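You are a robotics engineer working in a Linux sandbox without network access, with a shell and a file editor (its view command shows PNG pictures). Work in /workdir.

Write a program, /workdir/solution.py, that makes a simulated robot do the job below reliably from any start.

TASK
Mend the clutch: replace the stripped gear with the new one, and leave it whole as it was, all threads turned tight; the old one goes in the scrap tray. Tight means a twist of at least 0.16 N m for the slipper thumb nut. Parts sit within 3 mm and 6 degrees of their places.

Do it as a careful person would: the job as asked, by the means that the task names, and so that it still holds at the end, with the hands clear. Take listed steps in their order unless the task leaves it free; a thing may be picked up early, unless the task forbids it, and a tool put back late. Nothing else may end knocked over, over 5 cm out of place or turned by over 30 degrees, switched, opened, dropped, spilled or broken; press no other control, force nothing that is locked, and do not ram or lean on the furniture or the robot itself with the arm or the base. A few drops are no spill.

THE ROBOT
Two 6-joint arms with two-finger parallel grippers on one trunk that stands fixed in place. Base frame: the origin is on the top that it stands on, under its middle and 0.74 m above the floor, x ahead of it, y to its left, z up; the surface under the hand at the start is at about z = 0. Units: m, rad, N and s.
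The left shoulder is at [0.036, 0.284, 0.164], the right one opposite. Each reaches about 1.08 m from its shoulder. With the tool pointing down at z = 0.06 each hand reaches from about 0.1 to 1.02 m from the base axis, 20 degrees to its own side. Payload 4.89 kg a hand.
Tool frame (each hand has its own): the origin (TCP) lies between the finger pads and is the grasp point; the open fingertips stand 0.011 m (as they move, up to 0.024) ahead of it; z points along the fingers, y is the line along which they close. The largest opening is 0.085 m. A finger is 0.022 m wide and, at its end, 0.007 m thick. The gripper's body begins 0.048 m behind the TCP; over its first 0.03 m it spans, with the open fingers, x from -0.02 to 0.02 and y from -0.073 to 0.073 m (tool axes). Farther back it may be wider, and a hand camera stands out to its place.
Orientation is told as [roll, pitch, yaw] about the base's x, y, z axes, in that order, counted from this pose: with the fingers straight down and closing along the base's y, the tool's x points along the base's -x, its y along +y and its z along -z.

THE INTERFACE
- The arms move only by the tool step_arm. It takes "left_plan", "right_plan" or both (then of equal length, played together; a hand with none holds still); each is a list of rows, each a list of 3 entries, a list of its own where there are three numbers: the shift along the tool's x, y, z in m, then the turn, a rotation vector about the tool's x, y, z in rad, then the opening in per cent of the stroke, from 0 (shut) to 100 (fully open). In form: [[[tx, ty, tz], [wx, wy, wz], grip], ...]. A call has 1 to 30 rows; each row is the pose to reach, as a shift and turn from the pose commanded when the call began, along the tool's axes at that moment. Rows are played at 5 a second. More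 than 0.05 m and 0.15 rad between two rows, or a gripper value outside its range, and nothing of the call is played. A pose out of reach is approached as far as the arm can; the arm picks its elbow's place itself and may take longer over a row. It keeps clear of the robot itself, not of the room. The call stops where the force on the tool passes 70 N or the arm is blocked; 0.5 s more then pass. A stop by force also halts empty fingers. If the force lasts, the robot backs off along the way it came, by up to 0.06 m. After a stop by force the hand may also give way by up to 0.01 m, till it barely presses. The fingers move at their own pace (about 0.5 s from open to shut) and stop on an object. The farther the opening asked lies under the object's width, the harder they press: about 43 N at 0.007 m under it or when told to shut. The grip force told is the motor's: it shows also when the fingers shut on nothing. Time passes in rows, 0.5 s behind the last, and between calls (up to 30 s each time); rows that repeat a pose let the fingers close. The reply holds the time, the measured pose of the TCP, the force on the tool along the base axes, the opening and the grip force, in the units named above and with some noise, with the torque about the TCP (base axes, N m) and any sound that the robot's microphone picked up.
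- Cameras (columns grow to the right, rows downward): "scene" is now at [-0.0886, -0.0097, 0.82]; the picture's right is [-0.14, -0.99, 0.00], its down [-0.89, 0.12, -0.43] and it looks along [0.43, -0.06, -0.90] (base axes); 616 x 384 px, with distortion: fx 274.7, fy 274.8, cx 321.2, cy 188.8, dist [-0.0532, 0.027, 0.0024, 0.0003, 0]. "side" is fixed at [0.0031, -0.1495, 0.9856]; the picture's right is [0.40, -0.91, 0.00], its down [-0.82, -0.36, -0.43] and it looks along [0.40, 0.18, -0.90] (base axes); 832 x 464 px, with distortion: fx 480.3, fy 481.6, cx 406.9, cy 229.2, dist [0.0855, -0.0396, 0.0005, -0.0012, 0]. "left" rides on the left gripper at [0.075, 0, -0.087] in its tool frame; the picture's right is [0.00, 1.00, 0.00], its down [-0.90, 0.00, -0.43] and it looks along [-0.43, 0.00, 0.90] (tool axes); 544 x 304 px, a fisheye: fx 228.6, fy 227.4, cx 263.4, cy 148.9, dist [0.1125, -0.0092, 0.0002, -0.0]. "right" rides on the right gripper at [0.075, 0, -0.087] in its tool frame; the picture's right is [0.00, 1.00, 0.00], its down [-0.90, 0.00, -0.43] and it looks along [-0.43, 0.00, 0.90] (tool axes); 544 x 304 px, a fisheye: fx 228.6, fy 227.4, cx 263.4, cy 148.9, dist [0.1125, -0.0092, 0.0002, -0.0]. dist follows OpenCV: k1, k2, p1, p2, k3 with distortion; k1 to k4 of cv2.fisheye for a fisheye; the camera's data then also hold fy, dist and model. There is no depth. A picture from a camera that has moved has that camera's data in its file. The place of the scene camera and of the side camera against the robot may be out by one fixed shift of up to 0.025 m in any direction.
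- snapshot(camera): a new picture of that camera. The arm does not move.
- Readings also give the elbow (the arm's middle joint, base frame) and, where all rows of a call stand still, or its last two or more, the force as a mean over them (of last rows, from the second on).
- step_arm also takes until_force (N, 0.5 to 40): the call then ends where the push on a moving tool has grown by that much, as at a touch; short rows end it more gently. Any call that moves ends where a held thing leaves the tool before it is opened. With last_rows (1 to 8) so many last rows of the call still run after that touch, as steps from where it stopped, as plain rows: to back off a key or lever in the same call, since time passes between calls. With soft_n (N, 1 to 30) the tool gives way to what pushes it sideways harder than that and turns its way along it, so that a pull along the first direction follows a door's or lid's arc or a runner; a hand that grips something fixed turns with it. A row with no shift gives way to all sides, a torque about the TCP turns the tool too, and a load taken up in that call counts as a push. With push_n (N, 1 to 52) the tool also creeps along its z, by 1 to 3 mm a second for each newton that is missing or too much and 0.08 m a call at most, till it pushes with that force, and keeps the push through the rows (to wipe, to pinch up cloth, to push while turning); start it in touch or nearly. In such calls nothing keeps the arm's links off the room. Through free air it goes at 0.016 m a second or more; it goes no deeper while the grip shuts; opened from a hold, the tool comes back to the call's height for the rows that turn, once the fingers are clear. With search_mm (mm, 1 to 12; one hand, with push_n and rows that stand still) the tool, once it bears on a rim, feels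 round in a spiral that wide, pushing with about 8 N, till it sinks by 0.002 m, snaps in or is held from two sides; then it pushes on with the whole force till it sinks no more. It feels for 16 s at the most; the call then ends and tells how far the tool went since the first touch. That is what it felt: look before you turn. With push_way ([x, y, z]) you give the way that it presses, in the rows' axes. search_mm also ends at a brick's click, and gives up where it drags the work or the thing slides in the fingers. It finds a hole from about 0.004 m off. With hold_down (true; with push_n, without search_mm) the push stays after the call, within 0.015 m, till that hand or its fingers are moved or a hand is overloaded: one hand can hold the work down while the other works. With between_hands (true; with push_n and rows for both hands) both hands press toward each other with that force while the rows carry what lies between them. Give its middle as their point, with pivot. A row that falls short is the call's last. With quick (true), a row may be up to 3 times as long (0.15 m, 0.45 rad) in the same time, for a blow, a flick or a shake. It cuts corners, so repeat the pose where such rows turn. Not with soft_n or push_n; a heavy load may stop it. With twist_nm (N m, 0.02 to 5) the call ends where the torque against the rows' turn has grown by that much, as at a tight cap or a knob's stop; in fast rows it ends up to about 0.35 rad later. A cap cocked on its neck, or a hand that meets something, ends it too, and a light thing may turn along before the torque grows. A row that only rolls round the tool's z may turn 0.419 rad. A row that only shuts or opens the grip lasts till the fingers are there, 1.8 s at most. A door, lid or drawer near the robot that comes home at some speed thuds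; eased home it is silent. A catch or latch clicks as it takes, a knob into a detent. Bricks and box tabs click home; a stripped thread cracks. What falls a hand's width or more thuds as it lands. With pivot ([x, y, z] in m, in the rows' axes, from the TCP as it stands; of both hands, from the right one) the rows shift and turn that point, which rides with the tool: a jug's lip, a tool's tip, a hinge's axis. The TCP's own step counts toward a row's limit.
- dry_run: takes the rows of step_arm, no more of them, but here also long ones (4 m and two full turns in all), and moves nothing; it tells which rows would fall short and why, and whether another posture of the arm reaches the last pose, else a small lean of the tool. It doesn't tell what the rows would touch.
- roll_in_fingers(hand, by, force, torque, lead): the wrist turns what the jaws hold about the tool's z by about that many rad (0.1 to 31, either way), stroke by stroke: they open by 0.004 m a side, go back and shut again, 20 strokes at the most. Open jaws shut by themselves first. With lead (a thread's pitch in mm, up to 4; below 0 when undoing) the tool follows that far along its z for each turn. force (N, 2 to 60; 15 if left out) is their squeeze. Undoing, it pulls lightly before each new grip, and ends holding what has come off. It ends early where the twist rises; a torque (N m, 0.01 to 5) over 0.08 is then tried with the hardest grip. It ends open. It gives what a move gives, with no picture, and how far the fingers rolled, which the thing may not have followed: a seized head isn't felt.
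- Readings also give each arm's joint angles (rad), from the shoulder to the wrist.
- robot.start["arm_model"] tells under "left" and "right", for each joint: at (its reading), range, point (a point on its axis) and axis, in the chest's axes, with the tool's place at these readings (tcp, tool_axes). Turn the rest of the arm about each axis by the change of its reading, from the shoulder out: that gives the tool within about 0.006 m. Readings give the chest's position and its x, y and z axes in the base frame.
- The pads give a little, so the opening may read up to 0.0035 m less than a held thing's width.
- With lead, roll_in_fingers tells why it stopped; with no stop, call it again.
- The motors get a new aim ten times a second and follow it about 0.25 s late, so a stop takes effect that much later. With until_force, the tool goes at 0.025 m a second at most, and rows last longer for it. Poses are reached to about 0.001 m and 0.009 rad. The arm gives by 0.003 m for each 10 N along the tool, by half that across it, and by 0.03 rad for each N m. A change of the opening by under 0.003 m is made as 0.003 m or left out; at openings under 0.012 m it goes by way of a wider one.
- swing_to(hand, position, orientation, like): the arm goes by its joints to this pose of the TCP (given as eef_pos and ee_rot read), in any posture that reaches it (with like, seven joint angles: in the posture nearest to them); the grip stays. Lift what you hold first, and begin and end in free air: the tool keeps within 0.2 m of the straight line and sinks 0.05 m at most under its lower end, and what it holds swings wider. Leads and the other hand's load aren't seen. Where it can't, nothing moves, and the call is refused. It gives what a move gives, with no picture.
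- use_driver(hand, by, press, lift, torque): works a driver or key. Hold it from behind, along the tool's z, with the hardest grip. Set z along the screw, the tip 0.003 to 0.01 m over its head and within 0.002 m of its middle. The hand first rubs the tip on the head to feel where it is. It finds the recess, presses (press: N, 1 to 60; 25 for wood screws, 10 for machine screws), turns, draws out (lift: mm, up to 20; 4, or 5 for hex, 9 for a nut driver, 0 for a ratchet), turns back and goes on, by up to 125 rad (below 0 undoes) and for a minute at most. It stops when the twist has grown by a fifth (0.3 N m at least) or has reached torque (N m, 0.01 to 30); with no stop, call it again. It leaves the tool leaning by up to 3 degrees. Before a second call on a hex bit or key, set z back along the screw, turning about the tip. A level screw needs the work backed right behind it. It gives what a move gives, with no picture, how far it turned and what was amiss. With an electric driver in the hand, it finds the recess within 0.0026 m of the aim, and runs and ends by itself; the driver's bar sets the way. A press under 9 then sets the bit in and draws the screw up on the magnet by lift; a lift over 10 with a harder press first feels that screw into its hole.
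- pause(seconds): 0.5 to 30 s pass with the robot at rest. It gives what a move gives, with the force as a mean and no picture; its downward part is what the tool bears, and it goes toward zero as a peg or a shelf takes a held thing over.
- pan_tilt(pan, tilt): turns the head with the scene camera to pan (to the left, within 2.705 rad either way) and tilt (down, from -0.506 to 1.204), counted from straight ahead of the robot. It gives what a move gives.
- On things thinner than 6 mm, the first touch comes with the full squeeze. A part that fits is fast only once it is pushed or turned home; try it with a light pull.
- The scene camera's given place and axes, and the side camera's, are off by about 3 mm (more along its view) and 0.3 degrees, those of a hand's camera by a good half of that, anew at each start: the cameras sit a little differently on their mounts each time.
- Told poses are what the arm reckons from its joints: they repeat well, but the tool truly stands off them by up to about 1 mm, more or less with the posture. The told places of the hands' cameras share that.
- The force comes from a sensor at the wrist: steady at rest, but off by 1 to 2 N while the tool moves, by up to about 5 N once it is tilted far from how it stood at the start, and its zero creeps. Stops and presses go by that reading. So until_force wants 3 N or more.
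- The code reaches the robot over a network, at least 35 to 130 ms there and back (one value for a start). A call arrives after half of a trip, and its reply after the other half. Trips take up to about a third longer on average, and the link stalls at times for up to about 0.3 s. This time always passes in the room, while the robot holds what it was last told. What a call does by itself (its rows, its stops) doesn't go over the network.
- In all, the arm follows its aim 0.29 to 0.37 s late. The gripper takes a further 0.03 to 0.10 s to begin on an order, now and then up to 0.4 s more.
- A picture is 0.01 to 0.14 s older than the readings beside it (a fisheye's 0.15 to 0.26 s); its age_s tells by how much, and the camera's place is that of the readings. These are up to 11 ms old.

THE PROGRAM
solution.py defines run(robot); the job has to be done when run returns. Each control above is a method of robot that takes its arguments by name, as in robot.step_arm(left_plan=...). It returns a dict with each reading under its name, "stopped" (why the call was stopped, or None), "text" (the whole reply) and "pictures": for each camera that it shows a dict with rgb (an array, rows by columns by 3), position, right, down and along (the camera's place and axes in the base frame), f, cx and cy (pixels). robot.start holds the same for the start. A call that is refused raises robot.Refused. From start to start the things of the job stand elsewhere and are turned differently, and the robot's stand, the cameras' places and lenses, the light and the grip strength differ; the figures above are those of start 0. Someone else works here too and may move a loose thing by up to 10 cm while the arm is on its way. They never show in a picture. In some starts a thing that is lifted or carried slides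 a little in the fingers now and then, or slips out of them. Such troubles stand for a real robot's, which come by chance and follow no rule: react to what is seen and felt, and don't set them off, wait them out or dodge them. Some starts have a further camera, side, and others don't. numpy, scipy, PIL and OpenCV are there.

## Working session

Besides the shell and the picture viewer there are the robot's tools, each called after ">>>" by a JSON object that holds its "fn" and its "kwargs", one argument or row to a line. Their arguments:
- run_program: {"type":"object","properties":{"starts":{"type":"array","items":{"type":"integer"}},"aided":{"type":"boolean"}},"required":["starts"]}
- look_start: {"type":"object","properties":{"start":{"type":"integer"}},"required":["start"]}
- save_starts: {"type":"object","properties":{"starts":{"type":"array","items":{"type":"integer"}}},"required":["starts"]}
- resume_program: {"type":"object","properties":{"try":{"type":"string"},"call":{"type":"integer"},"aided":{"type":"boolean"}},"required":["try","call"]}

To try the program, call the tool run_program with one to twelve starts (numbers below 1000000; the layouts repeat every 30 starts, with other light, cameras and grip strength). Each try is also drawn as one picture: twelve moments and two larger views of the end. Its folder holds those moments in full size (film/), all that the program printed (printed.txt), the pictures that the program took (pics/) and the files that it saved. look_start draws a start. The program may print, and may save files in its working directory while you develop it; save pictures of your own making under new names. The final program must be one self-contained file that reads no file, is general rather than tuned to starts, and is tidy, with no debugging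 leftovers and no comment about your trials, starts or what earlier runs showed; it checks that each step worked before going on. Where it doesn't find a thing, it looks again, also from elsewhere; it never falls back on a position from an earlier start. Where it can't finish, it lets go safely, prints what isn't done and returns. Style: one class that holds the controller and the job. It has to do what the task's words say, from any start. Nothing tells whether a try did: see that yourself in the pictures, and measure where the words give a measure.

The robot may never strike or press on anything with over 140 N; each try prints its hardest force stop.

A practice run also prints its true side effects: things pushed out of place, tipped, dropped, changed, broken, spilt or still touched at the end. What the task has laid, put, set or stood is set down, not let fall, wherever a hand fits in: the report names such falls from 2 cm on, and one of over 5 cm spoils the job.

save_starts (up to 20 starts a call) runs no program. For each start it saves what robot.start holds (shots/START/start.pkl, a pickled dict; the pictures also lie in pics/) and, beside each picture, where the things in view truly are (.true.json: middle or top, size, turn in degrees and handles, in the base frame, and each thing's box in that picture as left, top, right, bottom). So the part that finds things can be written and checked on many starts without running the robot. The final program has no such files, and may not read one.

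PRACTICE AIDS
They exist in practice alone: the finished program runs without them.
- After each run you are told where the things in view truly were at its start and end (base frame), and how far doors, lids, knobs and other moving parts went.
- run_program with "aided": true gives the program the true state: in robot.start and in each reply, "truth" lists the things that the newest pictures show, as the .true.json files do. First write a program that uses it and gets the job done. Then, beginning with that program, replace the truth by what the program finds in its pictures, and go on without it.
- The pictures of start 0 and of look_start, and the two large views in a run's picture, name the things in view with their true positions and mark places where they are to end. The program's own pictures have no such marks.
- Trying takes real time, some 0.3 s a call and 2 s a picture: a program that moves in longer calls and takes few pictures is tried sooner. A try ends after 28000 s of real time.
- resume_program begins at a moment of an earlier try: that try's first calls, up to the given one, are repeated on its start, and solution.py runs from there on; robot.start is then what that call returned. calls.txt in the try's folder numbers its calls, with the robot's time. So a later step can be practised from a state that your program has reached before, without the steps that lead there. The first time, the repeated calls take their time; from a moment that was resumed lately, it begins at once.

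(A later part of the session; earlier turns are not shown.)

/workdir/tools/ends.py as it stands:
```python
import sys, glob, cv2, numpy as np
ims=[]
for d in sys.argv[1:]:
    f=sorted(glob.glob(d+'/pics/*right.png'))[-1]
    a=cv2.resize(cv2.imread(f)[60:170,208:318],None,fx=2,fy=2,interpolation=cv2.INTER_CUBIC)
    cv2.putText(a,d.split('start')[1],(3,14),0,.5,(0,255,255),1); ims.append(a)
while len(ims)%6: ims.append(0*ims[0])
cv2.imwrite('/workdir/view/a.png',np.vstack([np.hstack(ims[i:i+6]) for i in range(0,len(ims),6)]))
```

>>> {"fn": "run_program", "kwargs": {
  "starts": [3024,3025,3026,3027,3028,3029]
}}

```text
start 3024: the program ran to its end; ended at 694 s after 273 calls; force stops 0; side effects: none; picture: runs/036_start3024/film.png
truly, at the start (base frame, m): new gear middle [0.163, 0.208, 0.02], turned -108.0 degrees; pressure plate middle [0.24, 0.0, 0.093], turned -90.0 degrees; slipper coil middle [0.24, 0.0, 0.107], turned -90.0 degrees; slipper thumb nut middle [0.24, 0.0, 0.121], turned -90.0 degrees; stripped gear middle [0.24, 0.0, 0.083], turned -90.0 degrees; scrap tray top [0.332, -0.17, 0.004], turned -90.0 degrees; buggy wheel middle [0.6, -0.32, 0.013], turned 90.0 degrees; leaflet middle [0.56, 0.003, 0.133], turned -82.0 degrees; rod end middle [0.323, 0.305, 0.027], turned -90.0 degrees; buggy wheel middle [0.53, -0.43, 0.013], turned 165.0 degrees; buggy wheel middle [0.615, -0.4, 0.013], turned 115.0 degrees; short green coil middle [0.323, 0.359, 0.042], turned -90.0 degrees; scrap tray middle [0.332, -0.17, 0.012], turned -90.0 degrees; leaflet middle [0.519, 0.51, 0.133], turned -90.0 degrees; buggy wheel middle [0.59, -0.48, 0.013], turned 140.0 degrees; peg board middle [0.285, 0.332, 0.01], turned -90.0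 degrees
truly, at the end (base frame, m): new gear middle [0.241, 0.0, 0.083], turned -108.0 degrees; pressure plate middle [0.24, 0.0, 0.093], turned -90.0 degrees; slipper coil middle [0.24, 0.001, 0.107], turned -89.0 degrees; slipper thumb nut middle [0.24, 0.0, 0.121], turned -93.0 degrees; stripped gear middle [0.333, -0.17, 0.008], turned -90.0 degrees; scrap tray top [0.332, -0.17, 0.004], turned -90.0 degrees
The clutch is mended.

start 3025: the program ran to its end; ended at 697 s after 268 calls; force stops 0; side effects: none; picture: runs/036_start3025/film.png
truly, at the start (base frame, m): new gear middle [0.186, 0.172, 0.02], turned -90.0 degrees; pressure plate middle [0.24, 0.0, 0.093], turned -90.0 degrees; slipper coil middle [0.24, 0.0, 0.107], turned -90.0 degrees; slipper thumb nut middle [0.24, 0.0, 0.121], turned -90.0 degrees; stripped gear middle [0.24, 0.0, 0.083], turned -90.0 degrees; scrap tray top [0.332, -0.17, 0.004], turned -90.0 degrees; leaflet middle [0.524, -0.02, 0.133], turned -89.0 degrees; leaflet middle [0.519, 0.51, 0.133], turned -90.0 degrees; buggy wheel middle [0.6, -0.32, 0.013], turned 90.0 degrees; short green coil middle [0.323, 0.359, 0.042], turned -90.0 degrees; rod end middle [0.323, 0.305, 0.027], turned -90.0 degrees; scrap tray middle [0.332, -0.17, 0.012], turned -90.0 degrees; buggy wheel middle [0.615, -0.4, 0.013], turned 115.0 degrees; buggy wheel middle [0.53, -0.43, 0.013], turned 165.0 degrees; peg board middle [0.285, 0.332, 0.01], turned -90.0 degrees; spring cup middle [0.251, 0.305, 0.019], turned -90.0 degrees
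truly, at the end (base frame, m): new gear middle [0.24, 0.0, 0.083], turned -90.0 degrees; pressure plate middle [0.24, 0.0, 0.093], turned -90.0 degrees; slipper thumb nut middle [0.24, 0.0, 0.121], turned -91.0 degrees; stripped gear middle [0.333, -0.17, 0.008], turned -90.0 degrees; scrap tray top [0.332, -0.17, 0.004], turned -90.0 degrees
The clutch is mended.

start 3026: the program ran to its end; ended at 728 s after 288 calls; force stops 0; side effects: none; picture: runs/036_start3026/film.png
truly, at the start (base frame, m): new gear middle [0.235, 0.171, 0.02], turned -119.0 degrees; pressure plate middle [0.24, 0.0, 0.093], turned -90.0 degrees; slipper coil middle [0.24, 0.0, 0.107], turned -90.0 degrees; slipper thumb nut middle [0.24, 0.0, 0.121], turned -90.0 degrees; stripped gear middle [0.24, 0.0, 0.083], turned -90.0 degrees; scrap tray top [0.332, -0.17, 0.004], turned -90.0 degrees; short green coil middle [0.323, 0.359, 0.042], turned -90.0 degrees; rod end middle [0.323, 0.305, 0.027], turned -90.0 degrees; leaflet middle [0.519, 0.51, 0.133], turned -90.0 degrees; leaflet middle [0.552, -0.001, 0.133], turned -94.0 degrees; peg board middle [0.285, 0.332, 0.01], turned -90.0 degrees; spring cup middle [0.251, 0.305, 0.019], turned -90.0 degrees; gear board middle [0.273, 0.15, 0.011], turned -119.0 degrees; preload collar middle [0.251, 0.359, 0.013], turned -90.0 degrees; buggy wheel middle [0.6, -0.32, 0.013], turned 90.0 degrees; scrap tray middle [0.332, -0.17, 0.012], turned -90.0 degrees
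truly, at the end (base frame, m): new gear middle [0.24, 0.0, 0.083], turned -119.0 degrees; pressure plate middle [0.24, 0.0, 0.093], turned -90.0 degrees; slipper coil middle [0.24, 0.001, 0.107], turned -90.0 degrees; slipper thumb nut middle [0.24, 0.0, 0.121], turned -128.0 degrees; stripped gear middle [0.333, -0.17, 0.008], turned -90.0 degrees; scrap tray top [0.332, -0.17, 0.004], turned -90.0 degrees
Trouble: the thumb nut slipped out of the fingers.
The clutch is mended.

start 3027: the program ran to its end; ended at 766 s after 296 calls; force stops 0; side effects: none; picture: runs/036_start3027/film.png
truly, at the start (base frame, m): new gear middle [0.201, 0.144, 0.02], turned -73.0 degrees; pressure plate middle [0.24, 0.0, 0.093], turned -90.0 degrees; slipper coil middle [0.24, 0.0, 0.107], turned -90.0 degrees; slipper thumb nut middle [0.24, 0.0, 0.121], turned -90.0 degrees; stripped gear middle [0.24, 0.0, 0.083], turned -90.0 degrees; scrap tray top [0.332, -0.17, 0.004], turned -90.0 degrees; leaflet middle [0.556, 0.033, 0.133], turned -97.0 degrees; buggy wheel middle [0.6, -0.32, 0.013], turned 90.0 degrees; short green coil middle [0.323, 0.359, 0.042], turned -90.0 degrees; leaflet middle [0.519, 0.51, 0.133], turned -90.0 degrees; rod end middle [0.323, 0.305, 0.027], turned -90.0 degrees; buggy wheel middle [0.615, -0.4, 0.013], turned 115.0 degrees; buggy wheel middle [0.53, -0.43, 0.013], turned 165.0 degrees; buggy wheel middle [0.59, -0.48, 0.013], turned 140.0 degrees; peg board middle [0.285, 0.332, 0.01], turned -90.0 degrees; spring cup middle [0.251, 0.305, 0.019], turned -90.0 degrees
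truly, at the end (base frame, m): new gear middle [0.24, 0.0, 0.083], turned -73.0 degrees; pressure plate middle [0.24, 0.0, 0.093], turned -89.0 degrees; slipper coil middle [0.241, 0.001, 0.107], turned -90.0 degrees; slipper thumb nut middle [0.24, 0.0, 0.121], turned -95.0 degrees; stripped gear middle [0.334, -0.169, 0.008], turned -90.0 degrees; scrap tray top [0.332, -0.17, 0.004], turned -90.0 degrees
Trouble: the thumb nut needs a new grip.
The clutch is mended.

start 3028: the program ran to its end; ended at 1031 s after 444 calls; force stops 0; side effects: none; picture: runs/036_start3028/film.png
truly, at the start (base frame, m): new gear middle [0.089, 0.136, 0.02], turned -54.0 degrees; pressure plate middle [0.24, 0.0, 0.093], turned -90.0 degrees; slipper coil middle [0.24, 0.0, 0.107], turned -90.0 degrees; slipper thumb nut middle [0.24, 0.0, 0.121], turned -90.0 degrees; stripped gear middle [0.24, 0.0, 0.083], turned -90.0 degrees; scrap tray top [0.332, -0.17, 0.004], turned -90.0 degrees; leaflet middle [0.557, -0.008, 0.133], turned -85.0 degrees; buggy wheel middle [0.6, -0.32, 0.013], turned 90.0 degrees; buggy wheel middle [0.615, -0.4, 0.013], turned 115.0 degrees; buggy wheel middle [0.53, -0.43, 0.013], turned 165.0 degrees; buggy wheel middle [0.59, -0.48, 0.013], turned 140.0 degrees; rod end middle [0.323, 0.305, 0.027], turned -90.0 degrees; short green coil middle [0.323, 0.359, 0.042], turned -90.0 degrees; leaflet middle [0.519, 0.51, 0.133], turned -90.0 degrees; peg board middle [0.285, 0.332, 0.01], turned -90.0 degrees; spring cup middle [0.251, 0.305, 0.019], turned -90.0 degrees
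truly, at the end (base frame, m): new gear middle [0.24, 0.001, 0.083], turned -55.0 degrees; pressure plate middle [0.24, 0.0, 0.093], turned 129.0 degrees; slipper coil middle [0.24, 0.0, 0.107], turned -90.0 degrees; slipper thumb nut middle [0.24, 0.0, 0.121], turned -94.0 degrees; stripped gear middle [0.333, -0.169, 0.008], turned -90.0 degrees; scrap tray top [0.332, -0.17, 0.004], turned -90.0 degrees
Trouble: the pressure plate slipped out of the fingers.
The clutch is mended.

start 3029: the program ran to its end; ended at 796 s after 308 calls; force stops 0; side effects: none; picture: runs/036_start3029/film.png
truly, at the start (base frame, m): new gear middle [0.173, 0.17, 0.02], turned -108.0 degrees; pressure plate middle [0.19, 0.0, 0.093], turned -90.0 degrees; slipper coil middle [0.19, 0.0, 0.107], turned -90.0 degrees; slipper thumb nut middle [0.19, 0.0, 0.121], turned -90.0 degrees; stripped gear middle [0.19, 0.0, 0.083], turned -90.0 degrees; scrap tray top [0.282, -0.17, 0.004], turned -90.0 degrees; leaflet middle [0.49, 0.015, 0.133], turned -98.0 degrees; leaflet middle [0.469, 0.51, 0.133], turned -90.0 degrees; buggy wheel middle [0.55, -0.32, 0.013], turned 90.0 degrees; rod end middle [0.273, 0.305, 0.027], turned -90.0 degrees; short green coil middle [0.273, 0.359, 0.042], turned -90.0 degrees; buggy wheel middle [0.565, -0.4, 0.013], turned 115.0 degrees; peg board middle [0.235, 0.332, 0.01], turned -90.0 degrees; scrap tray middle [0.282, -0.17, 0.012], turned -90.0 degrees; spring cup middle [0.201, 0.305, 0.019], turned -90.0 degrees; buggy wheel middle [0.48, -0.43, 0.013], turned 165.0 degrees
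truly, at the end (base frame, m): new gear middle [0.19, 0.0, 0.083], turned -108.0 degrees; pressure plate middle [0.19, 0.0, 0.093], turned -90.0 degrees; slipper coil middle [0.191, 0.0, 0.107], turned -57.0 degrees; slipper thumb nut middle [0.19, 0.0, 0.121], turned -92.0 degrees; stripped gear middle [0.283, -0.17, 0.008], turned -90.0 degrees; scrap tray top [0.282, -0.17, 0.004], turned -90.0 degrees
Trouble: the coil has moved.
Trouble: the fingers met something beside the coil.
The clutch is mended.
```

```bash
cd /workdir && md5sum solution.py && wc -l solution.py && python3 tools/ends.py runs/035* runs/036* && ls -la view/a.png && grep -n "open(\|pickle\|np.load\|imread\|imwrite\|truth" solution.py
```

```text
3c61704fab911fd26c1ebedbd49a70f0  solution.py
914 solution.py
-rw-r--r-- 1 agent agent 1272728 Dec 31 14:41 view/a.png
606:        spares = self.in_the_open(scene, sight(scene, NEW_GEAR, at(self.shaft, PEG_SEAT), 0.4))
609:    def in_the_open(self, view, feet):
618:            for guess in self.in_the_open(view, peaks(*match(view, part, last, view.eye[2] / 2), 0.5))[:3]:
```

View /workdir/view/a.png

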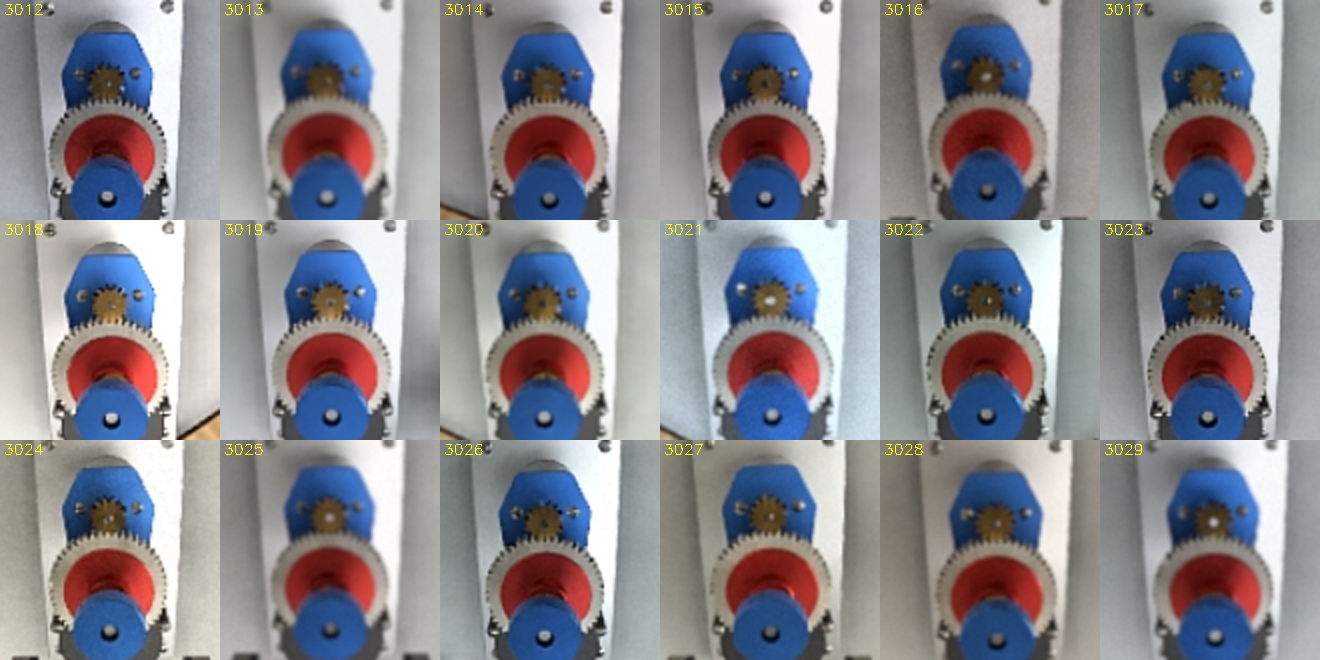

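```bash
cd /workdir && md5sum solution.py && ls -d runs/035* runs/036* && cat tools/ends.py
```

```text
3c61704fab911fd26c1ebedbd49a70f0  solution.py
runs/035_start3012
runs/035_start3013
runs/035_start3014
runs/035_start3015
runs/035_start3016
runs/035_start3017
runs/035_start3018
runs/035_start3019
runs/035_start3020
runs/035_start3021
runs/035_start3022
runs/035_start3023
runs/036_start3024
runs/036_start3025
runs/036_start3026
runs/036_start3027
runs/036_start3028
runs/036_start3029
import sys, glob, cv2, numpy as np
ims=[]
for d in sys.argv[1:]:
    f=sorted(glob.glob(d+'/pics/*right.png'))[-1]
    a=cv2.resize(cv2.imread(f)[60:170,208:318],None,fx=2,fy=2,interpolation=cv2.INTER_CUBIC)
    cv2.putText(a,d.split('start')[1],(3,14),0,.5,(0,255,255),1); ims.append(a)
while len(ims)%6: ims.append(0*ims[0])
cv2.imwrite('/workdir/view/a.png',np.vstack([np.hstack(ims[i:i+6]) for i in range(0,len(ims),6)]))
```

```bash
cd /workdir && cat runs/036_start3025/printed.txt && python3 - <<'E'
import glob, cv2, numpy as np
fs=sorted(glob.glob('runs/036_start3025/pics/*right.png'))[-12:]
ims=[]
for f in fs:
    a=cv2.resize(cv2.imread(f)[50:250,173:353],None,fx=2,fy=2,interpolation=cv2.INTER_CUBIC)
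    cv2.putText(a,f.split('/')[-1],(3,14),0,.5,(0,255,255),1); ims.append(a)
cv2.imwrite('view/b.png',np.vstack([np.hstack(ims[i:i+4]) for i in range(0,12,4)]))
E
```

```text
The clutch is mended.
```

View /workdir/view/b.png

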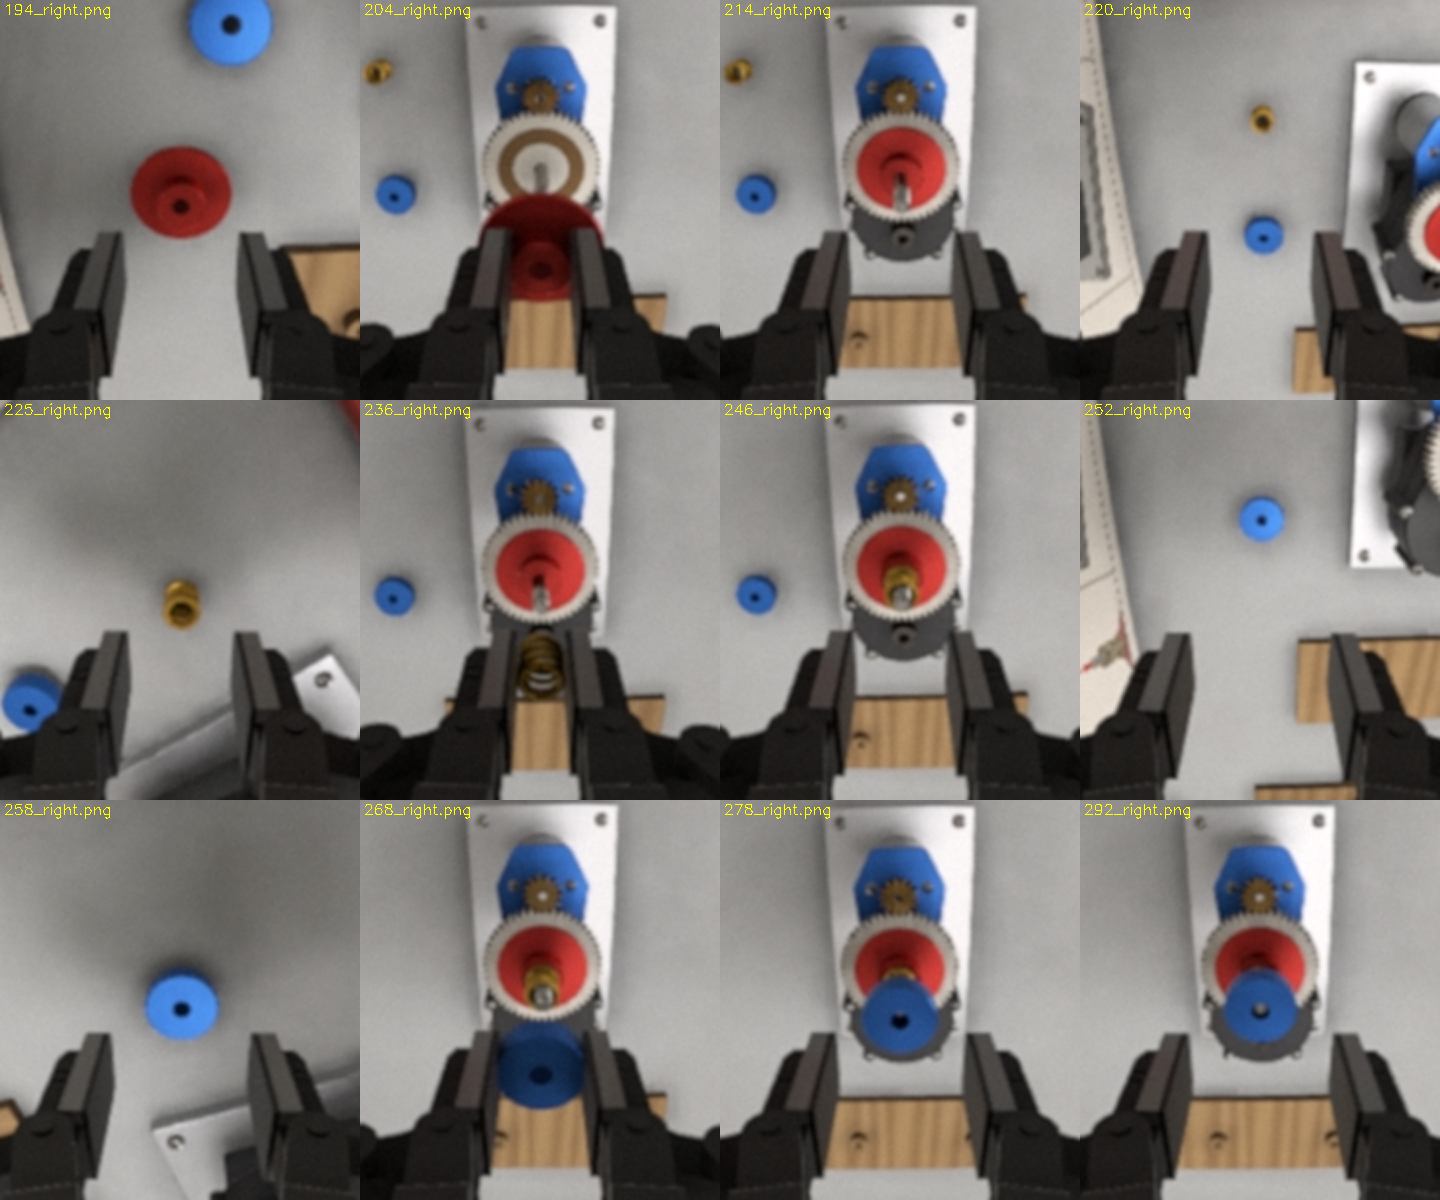

